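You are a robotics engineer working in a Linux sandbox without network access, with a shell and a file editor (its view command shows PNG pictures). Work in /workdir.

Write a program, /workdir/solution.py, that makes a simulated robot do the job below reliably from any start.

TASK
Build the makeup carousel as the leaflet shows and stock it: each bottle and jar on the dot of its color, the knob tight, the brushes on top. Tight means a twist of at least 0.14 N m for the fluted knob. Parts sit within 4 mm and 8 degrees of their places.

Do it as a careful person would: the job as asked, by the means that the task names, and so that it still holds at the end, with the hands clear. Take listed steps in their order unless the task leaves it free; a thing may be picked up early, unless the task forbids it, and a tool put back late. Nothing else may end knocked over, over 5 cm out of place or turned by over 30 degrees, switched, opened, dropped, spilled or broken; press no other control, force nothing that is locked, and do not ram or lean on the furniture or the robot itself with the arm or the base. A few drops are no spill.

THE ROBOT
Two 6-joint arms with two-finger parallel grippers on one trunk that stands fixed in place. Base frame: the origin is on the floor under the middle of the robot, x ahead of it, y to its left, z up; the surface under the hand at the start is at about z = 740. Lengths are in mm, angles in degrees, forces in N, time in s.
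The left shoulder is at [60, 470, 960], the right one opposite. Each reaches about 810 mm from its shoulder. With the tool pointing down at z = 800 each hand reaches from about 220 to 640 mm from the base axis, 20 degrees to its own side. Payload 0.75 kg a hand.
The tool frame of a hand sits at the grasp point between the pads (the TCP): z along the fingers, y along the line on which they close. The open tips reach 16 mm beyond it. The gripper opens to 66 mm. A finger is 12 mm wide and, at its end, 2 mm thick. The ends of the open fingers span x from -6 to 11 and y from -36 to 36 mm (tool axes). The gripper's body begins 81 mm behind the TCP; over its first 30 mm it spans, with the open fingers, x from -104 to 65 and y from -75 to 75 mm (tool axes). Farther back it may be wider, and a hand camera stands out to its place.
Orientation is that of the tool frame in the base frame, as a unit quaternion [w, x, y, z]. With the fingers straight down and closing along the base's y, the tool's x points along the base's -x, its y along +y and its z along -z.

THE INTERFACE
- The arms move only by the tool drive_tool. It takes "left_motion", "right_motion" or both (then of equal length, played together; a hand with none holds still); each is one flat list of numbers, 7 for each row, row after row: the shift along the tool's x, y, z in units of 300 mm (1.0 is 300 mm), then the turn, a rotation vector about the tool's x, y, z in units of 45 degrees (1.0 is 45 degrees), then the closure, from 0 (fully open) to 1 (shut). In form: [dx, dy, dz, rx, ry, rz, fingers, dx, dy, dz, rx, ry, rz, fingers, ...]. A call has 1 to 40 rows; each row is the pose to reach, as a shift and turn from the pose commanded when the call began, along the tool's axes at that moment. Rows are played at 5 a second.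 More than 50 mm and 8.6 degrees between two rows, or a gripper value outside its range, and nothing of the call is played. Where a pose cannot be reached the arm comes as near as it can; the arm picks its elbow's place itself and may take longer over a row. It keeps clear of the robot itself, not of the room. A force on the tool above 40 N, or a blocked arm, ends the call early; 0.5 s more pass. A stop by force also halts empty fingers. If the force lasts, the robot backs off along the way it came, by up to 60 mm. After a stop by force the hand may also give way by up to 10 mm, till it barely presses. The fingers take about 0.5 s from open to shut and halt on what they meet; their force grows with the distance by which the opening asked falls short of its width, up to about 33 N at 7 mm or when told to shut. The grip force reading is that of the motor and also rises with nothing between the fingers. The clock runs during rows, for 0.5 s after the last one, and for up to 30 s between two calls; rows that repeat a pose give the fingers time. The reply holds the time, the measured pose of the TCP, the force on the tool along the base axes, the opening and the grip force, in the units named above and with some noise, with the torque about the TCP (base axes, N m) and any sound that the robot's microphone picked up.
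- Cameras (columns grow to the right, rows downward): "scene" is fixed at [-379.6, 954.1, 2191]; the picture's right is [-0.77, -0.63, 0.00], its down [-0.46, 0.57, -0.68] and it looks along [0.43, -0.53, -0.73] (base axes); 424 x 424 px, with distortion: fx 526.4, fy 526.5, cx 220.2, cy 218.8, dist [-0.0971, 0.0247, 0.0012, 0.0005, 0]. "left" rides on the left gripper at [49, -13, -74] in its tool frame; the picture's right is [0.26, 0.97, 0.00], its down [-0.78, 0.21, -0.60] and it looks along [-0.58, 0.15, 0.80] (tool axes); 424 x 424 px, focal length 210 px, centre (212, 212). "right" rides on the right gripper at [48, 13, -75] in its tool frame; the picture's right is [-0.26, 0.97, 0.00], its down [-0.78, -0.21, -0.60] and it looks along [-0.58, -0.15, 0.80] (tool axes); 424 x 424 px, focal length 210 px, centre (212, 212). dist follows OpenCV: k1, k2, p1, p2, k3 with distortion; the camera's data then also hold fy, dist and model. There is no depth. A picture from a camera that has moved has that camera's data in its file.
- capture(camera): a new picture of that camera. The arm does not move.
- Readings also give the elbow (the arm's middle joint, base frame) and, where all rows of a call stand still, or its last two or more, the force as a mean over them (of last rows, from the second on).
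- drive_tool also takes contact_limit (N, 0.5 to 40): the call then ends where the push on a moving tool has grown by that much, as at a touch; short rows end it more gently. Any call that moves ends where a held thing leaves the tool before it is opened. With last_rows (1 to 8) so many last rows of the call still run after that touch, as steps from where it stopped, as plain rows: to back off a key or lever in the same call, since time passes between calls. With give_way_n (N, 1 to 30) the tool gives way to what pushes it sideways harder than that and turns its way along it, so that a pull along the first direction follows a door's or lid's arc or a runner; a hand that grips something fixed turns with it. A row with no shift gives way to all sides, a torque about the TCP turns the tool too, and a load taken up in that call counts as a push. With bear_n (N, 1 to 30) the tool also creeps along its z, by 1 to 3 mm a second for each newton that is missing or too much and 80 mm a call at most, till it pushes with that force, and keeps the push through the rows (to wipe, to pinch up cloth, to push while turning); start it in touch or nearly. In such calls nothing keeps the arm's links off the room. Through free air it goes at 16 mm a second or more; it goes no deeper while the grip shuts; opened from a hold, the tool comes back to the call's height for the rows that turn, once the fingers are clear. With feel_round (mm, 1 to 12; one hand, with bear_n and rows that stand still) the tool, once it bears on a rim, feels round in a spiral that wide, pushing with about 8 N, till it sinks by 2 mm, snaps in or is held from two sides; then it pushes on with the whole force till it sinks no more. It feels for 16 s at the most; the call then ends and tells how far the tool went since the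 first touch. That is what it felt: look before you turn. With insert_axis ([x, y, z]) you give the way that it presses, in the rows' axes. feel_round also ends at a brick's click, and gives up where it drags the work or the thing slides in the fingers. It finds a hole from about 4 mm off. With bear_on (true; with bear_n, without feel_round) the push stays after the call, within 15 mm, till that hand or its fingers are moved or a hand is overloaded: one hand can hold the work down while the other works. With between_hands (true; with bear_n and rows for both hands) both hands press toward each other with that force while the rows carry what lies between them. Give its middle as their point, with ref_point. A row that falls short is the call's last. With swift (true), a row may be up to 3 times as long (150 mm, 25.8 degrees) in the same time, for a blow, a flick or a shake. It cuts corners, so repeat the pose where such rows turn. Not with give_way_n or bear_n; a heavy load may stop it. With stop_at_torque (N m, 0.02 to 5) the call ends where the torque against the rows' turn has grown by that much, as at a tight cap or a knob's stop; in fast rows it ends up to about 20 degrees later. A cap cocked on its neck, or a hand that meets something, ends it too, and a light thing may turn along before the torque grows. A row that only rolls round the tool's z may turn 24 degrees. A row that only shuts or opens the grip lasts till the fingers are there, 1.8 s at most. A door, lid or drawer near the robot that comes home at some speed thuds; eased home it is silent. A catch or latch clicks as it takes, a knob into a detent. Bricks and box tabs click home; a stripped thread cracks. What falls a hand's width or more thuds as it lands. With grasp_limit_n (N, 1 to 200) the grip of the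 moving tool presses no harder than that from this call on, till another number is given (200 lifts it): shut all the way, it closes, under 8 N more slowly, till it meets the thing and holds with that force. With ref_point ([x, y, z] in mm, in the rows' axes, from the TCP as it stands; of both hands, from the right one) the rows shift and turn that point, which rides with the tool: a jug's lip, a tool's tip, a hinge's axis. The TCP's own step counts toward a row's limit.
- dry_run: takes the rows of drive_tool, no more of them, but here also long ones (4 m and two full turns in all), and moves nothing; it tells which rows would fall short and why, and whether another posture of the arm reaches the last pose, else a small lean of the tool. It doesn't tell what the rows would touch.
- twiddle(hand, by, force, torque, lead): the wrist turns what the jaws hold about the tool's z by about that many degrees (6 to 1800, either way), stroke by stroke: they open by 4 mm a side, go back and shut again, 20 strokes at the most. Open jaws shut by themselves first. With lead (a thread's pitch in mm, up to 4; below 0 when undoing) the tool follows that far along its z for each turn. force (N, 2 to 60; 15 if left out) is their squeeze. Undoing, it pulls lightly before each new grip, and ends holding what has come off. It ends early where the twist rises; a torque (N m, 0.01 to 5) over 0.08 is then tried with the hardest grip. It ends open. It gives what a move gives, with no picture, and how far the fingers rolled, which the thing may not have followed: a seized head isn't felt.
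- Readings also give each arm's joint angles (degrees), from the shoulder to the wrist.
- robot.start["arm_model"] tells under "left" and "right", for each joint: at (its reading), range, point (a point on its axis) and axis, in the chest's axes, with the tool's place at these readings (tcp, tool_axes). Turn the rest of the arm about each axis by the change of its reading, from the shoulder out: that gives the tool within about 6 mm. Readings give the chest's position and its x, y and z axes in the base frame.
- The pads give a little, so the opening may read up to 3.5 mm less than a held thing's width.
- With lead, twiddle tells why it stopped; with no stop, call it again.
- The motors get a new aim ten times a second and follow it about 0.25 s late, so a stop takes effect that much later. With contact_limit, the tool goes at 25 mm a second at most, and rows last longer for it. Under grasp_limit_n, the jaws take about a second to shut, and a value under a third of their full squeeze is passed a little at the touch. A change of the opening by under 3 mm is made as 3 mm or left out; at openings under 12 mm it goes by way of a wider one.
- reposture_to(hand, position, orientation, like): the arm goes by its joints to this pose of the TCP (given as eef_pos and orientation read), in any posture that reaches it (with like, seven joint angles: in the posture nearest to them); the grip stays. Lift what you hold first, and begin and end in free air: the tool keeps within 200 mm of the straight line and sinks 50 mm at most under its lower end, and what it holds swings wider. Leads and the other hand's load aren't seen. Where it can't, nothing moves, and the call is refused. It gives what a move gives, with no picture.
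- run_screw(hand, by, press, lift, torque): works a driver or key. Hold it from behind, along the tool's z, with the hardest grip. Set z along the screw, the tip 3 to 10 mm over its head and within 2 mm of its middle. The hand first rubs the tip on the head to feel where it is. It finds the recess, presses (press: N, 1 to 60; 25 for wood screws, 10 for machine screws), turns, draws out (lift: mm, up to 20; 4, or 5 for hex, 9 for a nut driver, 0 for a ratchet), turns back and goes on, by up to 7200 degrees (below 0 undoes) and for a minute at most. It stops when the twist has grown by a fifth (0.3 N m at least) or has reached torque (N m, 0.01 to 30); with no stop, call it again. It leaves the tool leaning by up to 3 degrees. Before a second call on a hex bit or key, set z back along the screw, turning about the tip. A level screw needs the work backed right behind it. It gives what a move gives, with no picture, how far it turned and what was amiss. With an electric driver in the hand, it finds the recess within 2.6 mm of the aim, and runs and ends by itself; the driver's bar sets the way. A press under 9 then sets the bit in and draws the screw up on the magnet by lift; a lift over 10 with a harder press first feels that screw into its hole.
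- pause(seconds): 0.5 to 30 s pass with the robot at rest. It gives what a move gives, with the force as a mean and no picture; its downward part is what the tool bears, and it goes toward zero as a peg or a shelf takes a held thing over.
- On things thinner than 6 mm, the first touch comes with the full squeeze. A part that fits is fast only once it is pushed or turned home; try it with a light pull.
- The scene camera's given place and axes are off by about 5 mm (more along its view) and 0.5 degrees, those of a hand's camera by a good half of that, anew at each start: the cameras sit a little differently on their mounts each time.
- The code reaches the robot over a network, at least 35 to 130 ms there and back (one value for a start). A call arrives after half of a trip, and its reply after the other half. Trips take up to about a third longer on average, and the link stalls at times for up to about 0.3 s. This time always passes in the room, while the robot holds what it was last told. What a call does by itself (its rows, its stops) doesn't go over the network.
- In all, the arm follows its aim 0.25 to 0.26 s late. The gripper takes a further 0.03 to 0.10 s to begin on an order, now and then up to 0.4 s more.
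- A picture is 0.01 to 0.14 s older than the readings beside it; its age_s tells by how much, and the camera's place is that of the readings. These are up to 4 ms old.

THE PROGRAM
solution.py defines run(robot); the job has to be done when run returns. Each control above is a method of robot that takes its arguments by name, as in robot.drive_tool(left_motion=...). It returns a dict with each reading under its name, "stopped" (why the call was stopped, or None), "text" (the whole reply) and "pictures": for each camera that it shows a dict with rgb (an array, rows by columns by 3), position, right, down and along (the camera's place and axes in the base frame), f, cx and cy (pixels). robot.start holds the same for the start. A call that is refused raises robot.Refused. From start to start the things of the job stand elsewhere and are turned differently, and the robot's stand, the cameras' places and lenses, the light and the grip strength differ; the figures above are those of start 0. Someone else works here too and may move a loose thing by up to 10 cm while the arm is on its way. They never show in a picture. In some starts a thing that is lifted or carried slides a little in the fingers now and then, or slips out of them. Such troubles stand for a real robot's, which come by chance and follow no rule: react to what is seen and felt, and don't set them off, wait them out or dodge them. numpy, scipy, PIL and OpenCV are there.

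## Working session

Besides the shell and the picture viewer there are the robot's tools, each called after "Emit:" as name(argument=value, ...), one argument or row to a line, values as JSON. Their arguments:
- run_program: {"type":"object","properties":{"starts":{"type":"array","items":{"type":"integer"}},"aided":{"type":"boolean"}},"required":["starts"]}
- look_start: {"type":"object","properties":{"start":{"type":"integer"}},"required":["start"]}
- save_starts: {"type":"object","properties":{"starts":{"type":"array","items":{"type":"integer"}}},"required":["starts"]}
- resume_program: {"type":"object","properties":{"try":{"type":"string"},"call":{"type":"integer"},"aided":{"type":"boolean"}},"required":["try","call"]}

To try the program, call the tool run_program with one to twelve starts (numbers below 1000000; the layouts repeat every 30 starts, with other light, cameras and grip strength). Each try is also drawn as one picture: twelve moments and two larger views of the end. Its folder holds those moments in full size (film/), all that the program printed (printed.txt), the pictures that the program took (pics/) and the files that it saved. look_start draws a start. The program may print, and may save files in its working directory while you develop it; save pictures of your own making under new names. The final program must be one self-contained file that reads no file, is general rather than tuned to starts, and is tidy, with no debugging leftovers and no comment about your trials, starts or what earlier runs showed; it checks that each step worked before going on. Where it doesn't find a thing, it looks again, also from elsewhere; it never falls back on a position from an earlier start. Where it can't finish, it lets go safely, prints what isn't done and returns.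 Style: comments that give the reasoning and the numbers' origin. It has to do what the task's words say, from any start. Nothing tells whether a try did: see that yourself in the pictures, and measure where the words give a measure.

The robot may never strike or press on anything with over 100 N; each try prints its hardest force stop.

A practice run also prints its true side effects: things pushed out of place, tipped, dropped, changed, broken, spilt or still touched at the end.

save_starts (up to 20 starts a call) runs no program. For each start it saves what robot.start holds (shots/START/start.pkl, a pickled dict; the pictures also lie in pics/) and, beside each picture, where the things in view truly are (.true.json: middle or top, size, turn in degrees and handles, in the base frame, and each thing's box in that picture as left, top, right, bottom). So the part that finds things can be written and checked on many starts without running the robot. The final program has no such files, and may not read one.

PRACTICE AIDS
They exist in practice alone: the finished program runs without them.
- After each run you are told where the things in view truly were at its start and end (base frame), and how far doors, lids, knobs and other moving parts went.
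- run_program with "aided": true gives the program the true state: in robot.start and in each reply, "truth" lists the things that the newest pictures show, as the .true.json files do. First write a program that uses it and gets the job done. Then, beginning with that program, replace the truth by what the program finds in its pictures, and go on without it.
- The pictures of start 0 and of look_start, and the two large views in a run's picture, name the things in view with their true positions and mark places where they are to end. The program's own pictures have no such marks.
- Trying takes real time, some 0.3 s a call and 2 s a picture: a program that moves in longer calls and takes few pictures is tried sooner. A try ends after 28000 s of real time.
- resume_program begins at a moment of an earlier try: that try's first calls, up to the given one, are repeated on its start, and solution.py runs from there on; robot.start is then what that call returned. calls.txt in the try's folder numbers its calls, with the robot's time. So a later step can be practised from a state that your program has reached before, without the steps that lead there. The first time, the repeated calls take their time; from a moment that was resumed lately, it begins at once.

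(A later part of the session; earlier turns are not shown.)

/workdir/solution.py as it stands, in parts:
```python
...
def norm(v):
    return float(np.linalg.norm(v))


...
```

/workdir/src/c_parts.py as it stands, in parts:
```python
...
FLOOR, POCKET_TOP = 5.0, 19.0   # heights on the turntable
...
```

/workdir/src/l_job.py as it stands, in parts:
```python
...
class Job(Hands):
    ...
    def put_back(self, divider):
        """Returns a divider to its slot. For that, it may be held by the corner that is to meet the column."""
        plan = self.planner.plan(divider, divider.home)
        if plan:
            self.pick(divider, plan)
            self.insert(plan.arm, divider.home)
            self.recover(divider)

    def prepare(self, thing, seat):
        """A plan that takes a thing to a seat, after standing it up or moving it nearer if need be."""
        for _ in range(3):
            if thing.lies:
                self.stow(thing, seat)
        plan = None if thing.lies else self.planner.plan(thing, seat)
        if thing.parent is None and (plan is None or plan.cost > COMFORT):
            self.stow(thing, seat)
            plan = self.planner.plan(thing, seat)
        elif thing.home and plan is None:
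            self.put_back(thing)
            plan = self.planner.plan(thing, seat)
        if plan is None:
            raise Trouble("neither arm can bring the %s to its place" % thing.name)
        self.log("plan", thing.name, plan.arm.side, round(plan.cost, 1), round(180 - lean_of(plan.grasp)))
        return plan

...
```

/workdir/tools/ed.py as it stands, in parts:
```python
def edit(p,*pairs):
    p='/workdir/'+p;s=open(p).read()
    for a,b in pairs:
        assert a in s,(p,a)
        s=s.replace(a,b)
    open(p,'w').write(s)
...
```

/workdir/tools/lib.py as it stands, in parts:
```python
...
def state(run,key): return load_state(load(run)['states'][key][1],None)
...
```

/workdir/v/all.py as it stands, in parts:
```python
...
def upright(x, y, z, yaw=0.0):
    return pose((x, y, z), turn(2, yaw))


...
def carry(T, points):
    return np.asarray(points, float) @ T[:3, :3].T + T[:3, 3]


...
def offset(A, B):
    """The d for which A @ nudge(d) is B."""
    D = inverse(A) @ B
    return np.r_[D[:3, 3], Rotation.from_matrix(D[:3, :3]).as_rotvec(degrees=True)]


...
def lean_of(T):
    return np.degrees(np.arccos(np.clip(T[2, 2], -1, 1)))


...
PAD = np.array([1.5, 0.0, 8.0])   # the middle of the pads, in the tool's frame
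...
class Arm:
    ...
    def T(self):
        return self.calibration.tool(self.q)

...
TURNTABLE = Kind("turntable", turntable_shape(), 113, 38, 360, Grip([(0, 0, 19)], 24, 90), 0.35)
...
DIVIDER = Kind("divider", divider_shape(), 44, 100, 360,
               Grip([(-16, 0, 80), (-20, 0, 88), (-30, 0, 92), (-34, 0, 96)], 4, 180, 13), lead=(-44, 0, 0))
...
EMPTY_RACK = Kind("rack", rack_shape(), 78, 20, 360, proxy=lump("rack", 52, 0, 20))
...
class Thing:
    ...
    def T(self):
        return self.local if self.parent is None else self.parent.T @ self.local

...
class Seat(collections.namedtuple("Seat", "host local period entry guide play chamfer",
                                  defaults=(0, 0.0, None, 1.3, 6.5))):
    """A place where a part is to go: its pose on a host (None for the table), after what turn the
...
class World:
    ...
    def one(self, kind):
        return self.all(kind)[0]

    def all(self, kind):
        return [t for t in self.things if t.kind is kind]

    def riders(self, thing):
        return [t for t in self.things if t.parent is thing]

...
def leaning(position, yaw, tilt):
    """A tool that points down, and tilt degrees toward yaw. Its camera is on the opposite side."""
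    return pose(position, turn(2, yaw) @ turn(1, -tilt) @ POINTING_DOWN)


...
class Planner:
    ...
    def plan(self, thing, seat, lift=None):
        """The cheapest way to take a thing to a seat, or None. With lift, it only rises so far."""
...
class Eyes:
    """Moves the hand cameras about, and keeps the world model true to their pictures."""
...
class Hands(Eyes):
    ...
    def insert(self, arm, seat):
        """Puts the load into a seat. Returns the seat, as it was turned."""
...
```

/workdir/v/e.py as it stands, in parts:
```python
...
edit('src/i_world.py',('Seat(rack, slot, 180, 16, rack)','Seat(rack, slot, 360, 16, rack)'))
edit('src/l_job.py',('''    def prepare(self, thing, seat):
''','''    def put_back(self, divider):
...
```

```bash
cd /workdir; cut -c1-200 runs/050_start127/log.txt | head -120; cat runs/050_start127/printed.txt | cut -c1-200 | tail -30
```

```text
7 spot rack [ 1.24 -0.59  0.09 -0.04] 0.55 0.41
7 lean True [array([10., -4., 16., 18.,  0.,  0.]), array([ 0., -0.,  0., -6., -0.,  0.]), array([0., 0., 0., 0., 0., 0.])]
7 spot rack [-0.12  0.21  0.1   0.15] 0.81 0.4
10 spot rack [-0.28  0.01  0.12 -0.33] 0.73 0.27
12 spot rack [-0.58 -0.22  0.15  0.36] 0.71 0.23
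16 grip 2.9 [ 0.46  0.33  0.08  0.15 -0.22 -0.03]
19 held right [ 0.   -0.18  0.   -0.06  0.   -0.05] 1.0 0.27
19 spot rack [ 0.03  0.44  0.01 -0.44] 0.81 0.17
22 held right [-0.    0.01 -0.    0.2   0.   -0.18] 1.0 0.16
22 lie [ 0.07 -0.94  7.63 -0.11 -0.03  0.07] 0.0 [0.6, -0.3, 3.1]
23 lowered -2 [-0.34 -0.73 -0.16 -0.07 -0.04  0.17] [0.5, 0.7, 7.5]
25 held right [-0.    0.01 -0.   -0.03  0.    0.05] 1.0 0.15
25 lie [ 0.59 -1.08 -0.01 -0.17 -0.28  0.15] 0.0 [-4.2, -0.9, -1.7]
32 spot rack [ 0.63 -0.85  0.03  0.49] 0.91 0.42
32 lean True [array([-0.,  0.,  0.,  0.,  0.,  0.]), array([-0.,  0.,  0., -6., -0.,  0.]), array([-0.,  0.,  0.,  0.,  0.,  0.])]
32 spot rack [-0.   -0.    0.03  0.  ] 0.91 0.42
32 SAY Try 1 with the divider: neither arm can bring the divider to its place.
33 MARK trouble1 39 4 128
37 spot rack [ 0.08  0.19  0.02 -0.03] 0.9 0.42
37 lean True [array([0., 0., 0., 0., 0., 0.]), array([ 0.,  0.,  0., -6., -0.,  0.]), array([0., 0., 0., 0., 0., 0.])]
37 spot rack [0.   0.01 0.02 0.01] 0.9 0.42
40 spot rack [-0.3  -0.08  0.14 -0.26] 0.87 0.32
42 spot rack [-0.17  0.44 -0.09  0.34] 0.87 0.22
48 grip 2.9 [-1.07  0.61  0.63  0.13 -0.26  0.09]
50 held right [ 0.   -0.14  0.   -0.15  0.   -0.2 ] 0.96 0.28
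50 spot rack [-0.34  0.41 -0.02 -0.43] 0.73 0.18
56 held right [ 0.   -0.   -0.    0.12 -0.   -0.01] 0.96 0.15
56 lie [-0.59  0.    7.   -0.15  0.22 -0.18] 0.0 [1.9, 0.2, 3.4]
57 lowered -2 [-0.86  0.12 -0.32 -0.11  0.33 -0.18] [-1.8, -0.8, 8.1]
59 held right [ 0.    0.01 -0.    0.04 -0.   -0.03] 0.98 0.14
59 lie [-0.77  0.15  0.12 -0.17  0.28 -0.16] 0.0 [-3.9, -1.6, -0.6]
66 spot rack [ 0.43 -0.71  0.1  -0.01] 0.93 0.42
66 lean True [array([0., 0., 0., 0., 0., 0.]), array([ 0.,  0.,  0., -6., -0.,  0.]), array([-0.,  0.,  0.,  0.,  0.,  0.])]
66 spot rack [-0.    0.    0.1   0.01] 0.93 0.42
66 SAY Try 2 with the divider: neither arm can bring the divider to its place.
67 MARK trouble2 77 7 128
71 spot rack [ 0.14 -0.02  0.05 -0.02] 0.91 0.42
71 lean True [array([ 0.,  0.,  0.,  0.,  0., -0.]), array([ 0.,  0.,  0., -6., -0., -0.]), array([-0., -0.,  0.,  0.,  0., -0.])]
71 spot rack [-0.   -0.    0.05 -0.  ] 0.91 0.42
74 spot rack [-0.07  0.36  0.08 -0.04] 0.8 0.33
76 spot rack [-0.66 -0.21 -0.01 -0.14] 0.93 0.22
80 grip 2.9 [ 0.15 -0.08  0.78  0.16 -0.09 -0.05]
82 held right [ 0.   -0.08 -0.   -0.12  0.   -0.05] 0.98 0.28
82 spot rack [ 1.36  0.6   0.03 -0.14] 0.74 0.18
85 held right [-0.    0.01 -0.    0.01 -0.   -0.04] 0.98 0.14
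85 lie [-0.04 -0.05  6.53 -0.1  -0.03  0.22] 0.0 [1.4, 0.1, 2.7]
86 lowered -2 [-0.6   0.14 -0.15 -0.1   0.14  0.21] [0.1, -0.5, 8.4]
88 held right [-0.    0.07 -0.    0.05 -0.   -0.15] 0.98 0.13
88 lie [-0.69 -0.3  -0.02  0.02  0.17  0.35] 0.0 [3.0, 1.1, 3.0]
95 spot rack [-0.72 -0.61  0.12  0.31] 0.89 0.42
95 lean True [array([0., 0., 0., 0., 0., 0.]), array([ 0.,  0.,  0., -6., -0., -0.]), array([0., 0., 0., 0., 0., 0.])]
95 spot rack [0.01 0.   0.12 0.01] 0.89 0.42
95 SAY Try 3 with the divider: neither arm can bring the divider to its place.
96 MARK trouble3 113 10 131
100 spot rack [0.09 0.04 0.11 0.2 ] 0.88 0.42
100 lean True [array([0., 0., 0., 0., 0., 0.]), array([ 0.,  0.,  0., -6., -0.,  0.]), array([0., 0., 0., 0., 0., 0.])]
100 spot rack [0.01 0.   0.11 0.01] 0.88 0.42
103 spot rack [-0.2   0.44  0.07 -0.28] 0.86 0.32
105 spot rack [-0.22  0.22  0.05  0.09] 0.83 0.22
109 grip 2.9 [ 0.94 -0.26  0.95 -0.01  0.03 -0.29]
111 held right [ 0.   -0.19  0.   -0.26  0.   -0.09] 0.92 0.3
111 spot rack [ 0.6  -0.19  0.04 -0.46] 0.72 0.18
115 held right [ 0.   -0.01 -0.    0.13  0.   -0.14] 0.86 0.16
115 lie [-0.08  0.11  6.65  0.16  0.03  0.01] 0.0 [-0.6, -0.4, 3.3]
116 lowered -2 [-0.82 -0.58 -0.43 -0.08  0.1   0.12] [-1.3, 0.5, 9.6]
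118 held right [ 0.    0.08 -0.    0.1   0.   -0.16] 0.91 0.15
118 lie [-0.73 -0.8  -0.17 -0.04  0.04  0.31] 0.0 [-4.1, -1.3, -0.6]
125 spot rack [-0.12 -0.83  0.08  0.52] 0.95 0.42
125 lean True [array([0., 0., 0., 0., 0., 0.]), array([ 0.,  0.,  0., -6., -0.,  0.]), array([0., 0., 0., 0., 0., 0.])]
125 spot rack [ 0.   -0.    0.08  0.  ] 0.95 0.42
125 SAY Try 4 with the divider: neither arm can bring the divider to its place.
126 MARK trouble4 148 13 131
130 spot rack [-0.3  -0.05  0.02 -0.18] 0.88 0.42
130 lean True [array([0., 0., 0., 0., 0., 0.]), array([ 0.,  0.,  0., -6.,  0., -0.]), array([0., 0., 0., 0., 0., 0.])]
130 spot rack [0.   0.   0.02 0.  ] 0.88 0.42
133 spot rack [-0.14  0.21  0.18 -0.03] 0.91 0.33
135 spot rack [-0.23  0.41 -0.12  0.16] 0.86 0.22
140 grip 2.9 [-1.03  0.47  0.76 -0.08 -0.34 -0.09]
142 held right [ 0.   -0.14 -0.   -0.3   0.   -0.26] 0.97 0.28
142 spot rack [ 0.22  0.34 -0.03 -0.03] 0.75 0.18
145 held right [ 0.   -0.06 -0.    0.27 -0.    0.03] 0.96 0.15
145 lie [ 0.01 -0.25  7.05  0.13 -0.05 -0.04] 0.0 [1.2, -0.2, 3.6]
146 lowered -2 [-1.03 -1.25 -0.04 -0.13  0.03  0.1 ] [1.2, -0.3, 10.4]
148 held right [-0.    0.1  -0.    0.1  -0.   -0.21] 0.96 0.13
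148 lie [-0.95 -1.45  0.24 -0.09 -0.04  0.31] 0.0 [-3.5, -0.3, -1.5]
155 spot rack [ 0.25 -1.01  0.03  0.37] 0.91 0.42
155 lean True [array([ 0.,  0.,  0.,  0.,  0., -0.]), array([ 0.,  0.,  0., -6.,  0., -0.]), array([ 0.,  0.,  0.,  0.,  0., -0.])]
155 spot rack [0.   0.   0.03 0.  ] 0.91 0.42
155 SAY Try 5 with the divider: neither arm can bring the divider to its place.
156 MARK trouble5 182 16 131
160 spot rack [0.11 0.13 0.04 0.04] 0.92 0.42
160 lean True [array([0., 0., 0., 0., 0., 0.]), array([ 0.,  0.,  0., -6., -0.,  0.]), array([0., 0., 0., 0., 0., 0.])]
160 spot rack [0.   0.   0.04 0.  ] 0.92 0.42
163 spot rack [-0.05 -0.15  0.1  -0.24] 0.86 0.32
165 spot rack [-0.28  0.63 -0.09  0.39] 0.88 0.22
169 grip 2.9 [ 0.42 -0.44  0.48  0.05 -0.25  0.15]
171 held right [-0.    0.84  0.    0.3  -0.    0.34] 0.84 0.27
171 spot rack [-0.01  0.15 -0.03 -0.41] 0.85 0.19
177 held right [-0.    0.12 -0.01  0.86 -0.   -0.43] 0.91 0.28
177 lie [-7.9  -1.18 21.94  0.72  1.74  0.32] 0.0 [-9.0, -0.4, 28.4]
179 held right [-0.    0.11 -0.   -0.44  0.    0.18] 0.88 0.27
179 spot rack [-0.36  0.01 -0.    0.08] 0.75 0.18
182 held right [ 0.   -0.16 -0.01  0.61 -0.    0.06] 0.88 0.28
182 lie [-5.29 -0.31 21.51  0.32  1.35 -0.12] 0.0 [-10.9, -1.9, 28.4]
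184 held right [ 0.    0.08 -0.   -0.49 -0.   -0.01] 0.87 0.28
184 spot rack [-0.37  0.44  0.07  0.23] 0.81 0.19
186 held right [ 0.   -0.08 -0.    0.49  0.   -0.  ] 0.91 0.28
186 lie [-6.27 -1.19 21.57  0.29  1.45  0.03] 0.0 [-7.6, -0.8, 27.7]
188 held right [-0.    0.15 -0.   -0.39 -0.    0.07] 0.86 0.28
188 spot rack [-0.16 -0.03 -0.01 -0.01] 0.83 0.19
192 held right [-0.   -0.12 -0.    0.51 -0.   -0.13] 0.91 0.28
192 lie [-5.35 -1.34 21.46  0.28  1.36  0.18] 0.0 [-9.0, -1.9, 26.9]
194 held right [-0.    0.13 -0.   -0.48 -0.    0.14] 0.85 0.28
194 spot rack [-0.59 -0.15  0.02  0.32] 0.85 0.19
198 held right [ 0.   -0.12 -0.    0.35 -0.   -0.01] 0.89 0.28
198 lie [-5.06 -0.58 21.59  0.18  1.58  0.14] 0.0 [-11.1, -2.1, 25.3]
200 held right [ 0.    0.17 -0.   -0.49 -0.   -0.01] 0.86 0.27
200 spot rack [0.08 0.22 0.08 0.02] 0.66 0.19
204 held right [ 0.   -0.18 -0.    0.29 -0.    0.01] 0.91 0.28
204 lie [-7.07 -0.5  21.53  0.34  1.56  0.33] 0.0 [-8.8, -1.0, 26.1]
248 Try 6 with the divider: the divider does not go into its place.
310 Try 7 with the divider: neither arm can bring the divider to its place.
END Trouble('the divider would not go into its place') ['persist']
```

```bash
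cd /workdir; cat > v/g17.py <<'E'
import sys;sys.path.insert(0,'/workdir/tools')
from lib import *
Eyes.log=lambda s,*a:None
h=state('050_start127','trouble2');w=h.world;tt=w.one(TURNTABLE);rack=w.one(EMPTY_RACK)
D=w.riders(rack)
for t in w.all(DIVIDER): print(t.spot, t.seat is not None, offset(t.home.T,t.T@t.lean).round(), [offset(t.T@leaning((-16,0,80),0,0),x).round() for x in t.tried])
def plans():
  for d in D:
    print([ (lambda p:p and (p.arm.side,round(p.cost,1),carry(p.grasp,PAD).round().tolist(),round(180-lean_of(p.grasp))))(h.planner.plan(d,Seat(tt,upright(0,0,0,yaw)@upright(60.5,0,FLOOR),360,100,tt,chamfer=3.5))) for yaw in range(0,360,90)])
plans()
print('no lean')
for d in D: d.lean=np.eye(4)
plans()
print([ (tt.T@upright(0,0,0,yaw)@upright(60.5,0,FLOOR))[:2,3] for yaw in range(0,360,90)])
E
python3 v/g17.py; sed -n 95,113p src/c_parts.py; grep -n "DIVIDER\b" src/c_parts.py; grep -n "DIVIDER = " -A4 src/c_parts.py
```

```text
[ 463.97 -386.48] False [ 0.  0.  0.  0.  0. -0.] []
[ 465.32 -358.51] False [ 0.  0.  0. -6. -0. -0.] []
[278.68   3.12] True [ 204. -324.   27.    0.    0.  -25.] []
[ 468.03 -302.57] False [-0.  0.  0.  0.  0. -0.] []
[None, ('right', np.float64(1.8), [-16.0, 0.0, 80.0], 10), ('right', np.float64(0.8), [-16.0, 0.0, 80.0], 10), ('right', np.float64(1.0), [-16.0, 0.0, 80.0], 10)]
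[('right', np.float64(2.4), [-16.0, 0.0, 80.0], 10), ('right', np.float64(2.6), [-16.0, 0.0, 80.0], 10), ('right', np.float64(5.2), [-16.0, 0.0, 80.0], 0), ('right', np.float64(2.3), [-16.0, 0.0, 80.0], 10)]
[('right', np.float64(1.1), [-16.0, 0.0, 80.0], 10), ('right', np.float64(1.3), [-16.0, 0.0, 80.0], 10), ('right', np.float64(1.7), [-16.0, 0.0, 80.0], 10), ('right', np.float64(0.9), [-16.0, 0.0, 80.0], 0)]
no lean
[None, ('right', np.float64(3.8), [-16.0, 0.0, 80.0], 0), ('right', np.float64(3.0), [-20.0, 0.0, 88.0], 20), ('right', np.float64(3.4), [-20.0, 0.0, 88.0], 10)]
[('right', np.float64(2.4), [-16.0, 0.0, 80.0], 10), ('right', np.float64(2.6), [-16.0, 0.0, 80.0], 10), ('right', np.float64(5.2), [-16.0, 0.0, 80.0], 0), ('right', np.float64(2.3), [-16.0, 0.0, 80.0], 10)]
[('right', np.float64(1.1), [-16.0, 0.0, 80.0], 10), ('right', np.float64(1.3), [-16.0, 0.0, 80.0], 10), ('right', np.float64(1.7), [-16.0, 0.0, 80.0], 10), ('right', np.float64(0.9), [-16.0, 0.0, 80.0], 0)]
[array([360.24,  28.98]), array([278.68,   3.12]), array([304.53, -78.44]), array([386.09, -52.59])]
    s.barrel("steel", 4, 106.3, 122)
    s.circle(4, 122)
    for yaw, y in itertools.product(range(0, 360, 90), (3.9, -3.9)):
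        s.block("white", rectangle(7, 3.2, (19.5, y), yaw), 0, 98)
    return s


PLATE = np.array([(-44, 0), (44, 0), (44, 50), (7.9, 100), (-44, 100)], float)   # x and z; tall side at -x


def divider_shape():
    s = Shape()
    s.plate("pink", PLATE, 2, np.eye(4))
    return s


RACK_SLOTS = [upright(0, 42 - 28 * i, 4, 180 * i) for i in range(4)]
```

```bash
cd /workdir; python3 - <<'E'
import sys;sys.path.insert(0,'tools')
from ed import edit
edit('src/l_job.py',("""        elif thing.home and plan is None:
""","""        elif thing.home and plan is None and norm(offset(thing.home.T, thing.T)) > 2:
"""),('''        """Returns a divider to its slot. For that, it may be held by the corner that is to meet the column."""''','''        """Stands a divider upright in its slot. For that, it may be held by the corner that is to meet the column."""'''))
E
rm -rf v/src_051; cp -r src v/src_051; python3 tools/build.py; awk 'length>120' solution.py; wc solution.py; python3 -m pyflakes solution.py 2>&1 | head; grep -n "self.log\|self.mark\|self.seen\|open(\|pickle\|truth" solution.py; cp solution.py v/final_051.py; diff v/final_045.py solution.py
```

```text
2660 lines
  2660  17024 132789 solution.py
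python3.13: No module named pyflakes
132:        self.marks = np.zeros((0, 9))   # point, tangent (the inner side on its left), cue
139:        self.marks = np.vstack([self.marks, np.hstack(columns)])
190:        both.marks = np.vstack([self.marks, other.marks + np.r_[UP * height, np.zeros(6)]])
200:        marks, below = [self.marks.copy(), ridges], None
202:        marks[0][(self.marks[:, 2] > eye[2]) & (self.marks[:, 5] == 0), 3:6] *= -1
390a391,405
> def in_slot(shift):
>     """How a divider rests that has fallen back so far toward one end of its slot, which is 90 mm long
>     and 16 mm deep: one corner reaches the floor, and the lower edge rides on the slot's end."""
>     corner, slope = np.array([-44 * np.sign(shift), 0, 0]), heading((89 - abs(shift), 16))
>     return pose(corner + (shift, 0, 0), turn(1, -np.sign(shift) * slope)) @ pose(-corner)
> 
> 
> # Where a divider that has fallen back may stand, from its proper place, and how it leans on top of
> # that: in its slot, by the 6 degrees that this allows; or beside the slot, against a neighbour.
> IN_SLOT = [(in_slot(shift), pose(R=turn(0, lean)))
>            for shift, lean in itertools.product(sorted(range(-40, 41, 4), key=abs), (0, -6, 6))]
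> BESIDE_SLOT = [(pose((x, y, 16), turn(0, way * lean)), np.eye(4))
>                for x, y, lean, way in itertools.product(range(-30, 31, 5), (-8, -4, 4, 8), range(9, 25, 3), (1, -1))]
> 
> 
1204,1205c1219,1220
< DIVIDER = Kind("divider", divider_shape(), 44, 100, 360, Grip([(-16, 0, 80), (-20, 0, 88), (-30, 0, 92)], 4, 180, 13),
<                lead=(-44, 0, 0))
---
> DIVIDER = Kind("divider", divider_shape(), 44, 100, 360,
>                Grip([(-16, 0, 80), (-20, 0, 88), (-30, 0, 92), (-34, 0, 96)], 4, 180, 13), lead=(-44, 0, 0))
1286a1302
>         self.lean = np.eye(4)   # how it leans there, off the pose T in which the fingers will have it
1423c1439
<                     gaps = thing.kind.shape.distance(carry(inverse(thing.T), near[:, :3])) - near[:, 3]
---
>                     gaps = thing.kind.shape.distance(carry(inverse(thing.T @ thing.lean), near[:, :3])) - near[:, 3]
1440c1456
<             return rack_shape([t.local for t in self.riders(thing)])
---
>             return rack_shape([t.local @ t.lean for t in self.riders(thing)])
1468a1485,1497
>     def find_rest(self, divider, pictures, rests):
>         """Gives a divider the one of some rests that the pictures show. Returns whether they show any."""
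>         poses, scores = [divider.home.T @ rest @ lean for rest, lean in rests], 0
>         for p in pictures:
>             results = p.search(DIVIDER.shape, inverse(p.camera) @ poses, 1, self.in_the_way(divider, p.camera))
>             scores += np.array([score for score, _ in results]) / len(pictures)
>         scores[0] *= 1.1   # in doubt, it stands as it should
>         if scores.max() < 7.5:   # of 12 at the most; its neighbours' edges alone give up to 7
>             return False
>         rest, divider.lean = rests[scores.argmax()]
>         divider.put(divider.home.T @ rest, divider.parent)
>         return True
> 
1562c1591
<             self.things[-1].home = Seat(rack, slot, 180, 16, rack)
---
>             self.things[-1].home = Seat(rack, slot, 360, 16, rack)
2003,2005c2032,2034
<     def see_rack(self, rack):
<         """Looks how the dividers stand: one that has fallen back may lean as far as its slot lets it.
<         Returns whether the rack is still in its place."""
---
>     def find_in_rack(self, divider):
>         """Looks how a divider stands that may have fallen back. Returns whether it is to be seen."""
>         rack = divider.parent
2008,2016c2037,2042
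<         if not any(self.spot(rack, p, 6) for p in pictures):
<             return False
<         for divider in self.world.riders(rack):
<             poses, scores = [divider.home.T @ nudge((0, 0, 0, lean, 0, 0)) for lean in (0, -6, 6)], 0
<             for p in pictures:
<                 others = self.world.in_the_way(divider, p.camera)
<                 scores += np.array([s for s, _ in p.search(DIVIDER.shape, inverse(p.camera) @ poses, 1, others)])
<             divider.put(poses[scores.argmax()], rack)
<         return True
---
>         self.spot(rack, pictures[0], 6, 0.45)   # dividers that stand amiss lower its match
>         found = self.world.find_rest(divider, pictures, IN_SLOT + BESIDE_SLOT)
>         for other in self.world.riders(rack):   # it may have pushed its neighbours over
>             if other is not divider:
>                 self.world.find_rest(other, pictures, IN_SLOT)
>         return found if any(self.spot(rack, p, 6) for p in pictures) else self.find_again(rack)
2150c2176,2179
<         arm.line(raised(T, depth + 3), 15)
---
>         over = raised(T, depth + 3)
>         if thing.kind is DIVIDER:   # however it leans, the fingers have to straddle its top
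>             over = over @ pose(carry(inverse(over) @ thing.T @ thing.lean, UP * DIVIDER.height) * (0, 1, 0))
>         arm.line(over, 15)
2161c2190
<         arm.held, arm.width, thing.tried = thing, width, []
---
>         arm.held, arm.width, thing.tried, thing.lean = thing, width, [], np.eye(4)
2328c2357
<             found = self.see_rack(thing.parent) or self.find_again(thing.parent)
---
>             found = self.find_in_rack(thing)
2367a2397,2404
>     def put_back(self, divider):
>         """Stands a divider upright in its slot. For that, it may be held by the corner that is to meet the column."""
>         plan = self.planner.plan(divider, divider.home)
>         if plan:
>             self.pick(divider, plan)
>             self.insert(plan.arm, divider.home)
>             self.recover(divider)
> 
2375a2413,2415
>             plan = self.planner.plan(thing, seat)
>         elif thing.home and plan is None and norm(offset(thing.home.T, thing.T)) > 2:
>             self.put_back(thing)
```

```bash
cd /workdir; cat src/a_head.py src/g_arm.py
```

```text
"""Builds and stocks the makeup carousel.

Units are mm, degrees and N. Poses are 4x4 matrices in the base frame unless a name says
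otherwise; a part's own frame has its origin in the middle of its underside, z up.
"""
import collections
import contextlib
import copy
import functools
import itertools

import cv2
import numpy as np
from scipy.optimize import linear_sum_assignment
from scipy.spatial.transform import Rotation

TABLE_Z = 740.0
UP = np.array([0.0, 0.0, 1.0])


# ------------------------------------------------------------------------------ geometry

def turn(axis, degrees):
    """Rotation matrix about axis 0, 1 or 2."""
    c, s = np.cos(np.radians(degrees)), np.sin(np.radians(degrees))
    i, j = (axis + 1) % 3, (axis + 2) % 3
    R = np.eye(3)
    R[i, i], R[i, j], R[j, i], R[j, j] = c, -s, s, c
    return R


def pose(position=(0, 0, 0), R=None):
    T = np.eye(4)
    T[:3, 3] = position
    if R is not None:
        T[:3, :3] = R
    return T


def upright(x, y, z, yaw=0.0):
    return pose((x, y, z), turn(2, yaw))


def inverse(T):
    return pose(-T[:3, :3].T @ T[:3, 3], T[:3, :3].T)


def carry(T, points):
    return np.asarray(points, float) @ T[:3, :3].T + T[:3, 3]


def nudge(d):
    """The pose for a shift d[:3] and a rotation vector d[3:] in degrees."""
    return pose(d[:3], cv2.Rodrigues(np.radians(np.asarray(d[3:], float)))[0])


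def offset(A, B):
    """The d for which A @ nudge(d) is B."""
    D = inverse(A) @ B
    return np.r_[D[:3, 3], Rotation.from_matrix(D[:3, :3]).as_rotvec(degrees=True)]


def transfer(T):
    """The matrix that turns a nudge of the frame T into the same nudge of the frame T is given in."""
    R, (x, y, z) = T[:3, :3], np.radians(T[:3, 3])
    return np.block([[R, np.array([[0, -z, y], [z, 0, -x], [-y, x, 0]]) @ R], [np.zeros((3, 3)), R]])


def firmness(spreads, about=np.eye(4)):
    """Inverse covariance of a part's pose, from six spreads that hold in the frame `about` of it."""
    A = transfer(inverse(about)) / np.array(spreads, float)[:, None]
    return A.T @ A


def shifted(T, by):
    return pose(by) @ T


def raised(T, by):
    return shifted(T, UP * by)


def spun(T, degrees, pivot=None):
    """The pose T, turned about the vertical through a point (its own origin, if none is given)."""
    pivot = T[:3, 3] if pivot is None else np.asarray(pivot, float)
    return upright(*pivot, degrees) @ shifted(T, -pivot)


def unturned(T):
    """The frame at the origin of T that has the base's axes, given in the frame T."""
    return pose(R=T[:3, :3].T)


def yaw_of(T):
    return np.degrees(np.arctan2(T[1, 0], T[0, 0]))


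def lean_of(T):
    return np.degrees(np.arccos(np.clip(T[2, 2], -1, 1)))


def wrap(angle, period=360.0):
    return (angle + period / 2) % period - period / 2


def heading(v):
    return np.degrees(np.arctan2(v[1], v[0]))


def norm(v):
    return float(np.linalg.norm(v))


def unit(v):
    v = np.asarray(v, float)
    return v / np.maximum(np.linalg.norm(v, axis=-1, keepdims=True), 1e-9)



# -------------------------------------------------------------------------------- motion

OPEN = 66.0
PAD = np.array([1.5, 0.0, 8.0])   # the middle of the pads, in the tool's frame
STIFFNESS = np.array([0.75, 4.6, 4.0, 1.4, 0.65, 0.18])   # N m for a degree between aim and reading
# Friction: by how many degrees each joint's aim leads its reading at rest (row 0), while it
# moves up (row 1) and while it moves down (row -1), and how much a short move of it scatters.
LEAD = np.array([[0, -0.15, 0, 0, 0, 0], [0.1, 0.95, 0.45, 0.35, 0.22, 0.2], [-0.1, 0.15, -0.45, -0.35, -0.22, -0.2]])
SHOULDER_LEAD = (0, -0.1, -0.22)   # in the same rows: what each N m of the arm's own weight adds
SHOULDER_LIMIT = 11.6   # N m of weight; under more, the shoulder does not rise
SCATTER = np.array([0.06, 0.15, 0.15, 0.2, 0.13, 0.15])


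class Trouble(Exception):
    """A step did not work; the message says how."""


class Arm:
    """One arm. It takes true poses, and makes up for its readings' errors and its friction."""

    def __init__(self, robot, side):
        self.robot, self.side = robot, side
        self.calibration = Calibration(side)
        self.closure = 0.0
        self.held, self.width = None, 0.0   # its load, and how wide that is between the pads
        self.skew = None   # while it watches the other hand: the shift that makes the two see alike
        self.mate = None
        self.note(robot.start)
        self.aim = self.q.copy()
        self.bias = np.zeros(6)   # what the last moves needed on top of LEAD

    def note(self, reply):
        self.reply = reply
        self.q = read_joints(self.side, reply)
        self.gap = reply[self.side + "_finger_gap"]
        if self.mate and self.mate.reply is not reply:   # an arm at rest creeps by millimetres
            self.mate.note(reply)

    @property
    def T(self):
        return self.calibration.tool(self.q)

    @property
    def watcher(self):
        """The arm whose camera best shows how this one's load meets its seat."""
        return self if self.mate.skew is None else self.mate

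    @property
    def mass(self):
        return self.held.kind.mass if self.held else 0.0

    def balls(self, q, gap):
        """Balls that fill the hand and the forearm."""
        T, joints = self.calibration.tool(q), chain(self.side, self.calibration.true_joints(q))[1]
        hand = hand_balls(self.side, round(gap))
        forearm = np.c_[np.linspace(joints[3], joints[2], 8), np.full(8, 40)]
        return np.vstack([np.c_[carry(T, hand[:, :3]), hand[:, 3]], forearm])

    def reading_for(self, T):
        q = self.calibration.reading_for(T)
        if q is None:
            raise Trouble("the %s arm cannot reach there" % self.side)
        return q

    def lead(self, q, ways):
        weight = gravity_load(self.side, q)
        lead = LEAD[ways, np.arange(6)] + self.bias - (gravity_load(self.side, q, self.mass) - weight) / STIFFNESS
        lead[1] = min(lead[1] + SHOULDER_LEAD[ways[1]] * weight[1], 69.8 - q[1])   # its range ends at 70
        return lead

    def play(self, aims, **options):
        """Plays joint aims as rows. Returns False if the robot ended the call early."""
        # Within the limits for a row. Under a heavy load, haste reads as a force and stops the call.
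        steps, longest = [self.aim], 40 if self.mass < 0.2 else 16
        for aim in aims:
            d = offset(chain(self.side, steps[-1])[0], chain(self.side, aim)[0])
            rolls = np.array_equal(steps[-1][:5], aim[:5])
            n = 1 + int(max(norm(d[:3]) / longest, norm(d[3:]) / (16 if rolls else 7.5)))
            steps += list(np.linspace(steps[-1], aim, n + 1)[1:])
        # Twenty rows turn by less than half a circle, so their rotation vectors stay unambiguous.
        for first in range(1, len(steps), 20):
            start, batch = chain(self.side, self.aim)[0], steps[first:first + 20]
            rows = [np.r_[offset(start, chain(self.side, aim)[0]) / np.repeat((300, 45), 3), self.closure]
                    for aim in batch]
            try:
                self.note(self.robot.drive_tool(**{self.side + "_motion": np.ravel(rows).tolist()}, **options))
            except self.robot.Refused as refusal:
                raise Trouble("a move was refused (%s)" % refusal)
            if self.reply["stopped"] or "out of reach" in self.reply["text"]:
                self.take_aim()
                return False
            self.aim = batch[-1]
        return True

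    def take_aim(self):
        """Rows count from the commanded pose. Where a call has left that unknown, this sets it."""
        self.aim = self.q.copy()
        at, turned, joints = (self.reply[self.side + key] for key in ("_eef_pos", "_orientation", "_joint angles"))
        with contextlib.suppress(self.robot.Refused):
            self.note(self.robot.reposture_to(hand=self.side, position=at, orientation=turned, like=joints))

    @property
    def grips(self):
        # The pads give by up to 3.5 mm, and by 1.3 mm on the thin dividers.
        return self.held is not None and self.gap > max(self.width - 5, 1.2)

    def track(self, readings, free=True):
        """Leads the joints through a list of readings. In free air, it learns from how they follow."""
        aims, before, ways, runs, self.skew = [], self.q, np.zeros(6, int), np.zeros(6), None
        for q in readings:
            step = np.where(np.abs(q - before) > 0.03, q - before, 0)
            runs = np.where(step * ways < 0, 0, runs) + np.abs(step)
            ways = np.where(step != 0, np.sign(step).astype(int), ways)
            before = before + step
            aims.append(q + self.lead(q, ways))
        finished = self.play(aims + aims[-1:])
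        if self.held and not self.grips:
            raise Trouble("the %s slipped out of the fingers" % self.held.name)
        if not finished:
            raise Trouble("the %s arm was stopped" % self.side)
        if free:
            self.bias += 0.5 * np.clip(readings[-1] - self.q, -1, 1) * (ways != 0)

    def straight(self, A, B, step):
        """Readings along the straight way between two poses, with a gentle start and end."""
        d = offset(A, B)
        n = 2 + int(1.5 * max(norm(d[:3]) / step, norm(d[3:]) / 7))
        return [self.reading_for(A @ nudge(d * share)) for share in eased(n)]

    def line(self, T, step=25, free=True):
        self.track(self.straight(self.T, T, step), free)

    def settle(self, T, point, spreads, tries=8):
        """Corrects until a point that rides with the tool is where it would be with the tool at T,
        to within spreads (shifts and turns in the base's axes)."""
        frame = pose(point, T[:3, :3].T)
        for attempt in range(tries + 1):
            miss = offset(self.T @ frame, T @ frame) / spreads
            # That is five times the scatter of a move, and more force than friction feigns.
            if attempt and miss[2] * spreads[2] < -5 and self.reply[self.side + "_force"][2] > 7:
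                self.relax()
                raise Trouble("the %s hand has come down on something" % self.side)
            if norm(miss) < 1 or attempt == tries:
                return
            J = transfer(inverse(frame)) @ jacobian(self.side, self.q) / np.array(spreads)[:, None]
            # Each joint that moves adds its scatter, so as few as possible are to move.
            offers = []
            for chosen in itertools.product((0, 1), repeat=6):
                A = J * chosen
                step = np.linalg.solve(A.T @ A + np.eye(6) / 4, A.T @ miss)
                offers.append((norm(miss - A @ step) ** 2 + norm(A * SCATTER) ** 2, step))
            self.track([self.q + min(offers[1:], key=lambda offer: offer[0])[1]])

    def roll(self, angle):
        """Rolls the downward hand to an angle. Returns the twist (N m) that the wrist then bears,
        its own friction included: the mean of what its lag and the torque reading tell."""
        for step in np.linspace(self.aim[5], angle, 2 + int(abs(angle - self.aim[5]) / 160))[1:]:
            if not self.play([np.r_[self.aim[:5], step]] * 2):
                raise Trouble("the %s wrist was stopped" % self.side)
        return ((self.aim[5] - self.q[5]) * STIFFNESS[5] + self.reply[self.side + "_torque"][2]) / 2

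    def open_to(self, gap):
        if abs(self.closure - (1 - min(gap, OPEN) / OPEN)) > 0.01:
            self.closure = 1 - min(gap, OPEN) / OPEN
            self.play([self.aim] * 2)

    def shut(self):
        self.closure = 1.0
        self.play([self.aim] * 2, grasp_limit_n=200)

    def relax(self):
        """Stops pressing on what the hand has met."""
        self.play([self.q + self.lead(self.q, np.zeros(6, int))] * 2)

    def look(self):
        picture = Picture(self.robot.capture(camera=self.side)["pictures"][self.side], self.calibration, self.q)
        picture.cover_fingers(self.gap)
        if self.skew is not None:
            picture.skew = self.skew
        return picture


def eased(n):
    return (1 - np.cos(np.pi * np.arange(1, n + 1) / n)) / 2


def swing(a, b):
    """Readings between two postures, by the joints."""
    n = 2 + int(1.5 * np.max(np.abs(b - a) / (4, 4, 5, 7, 7, 7)))
    return [a + (b - a) * share for share in eased(n)]
```

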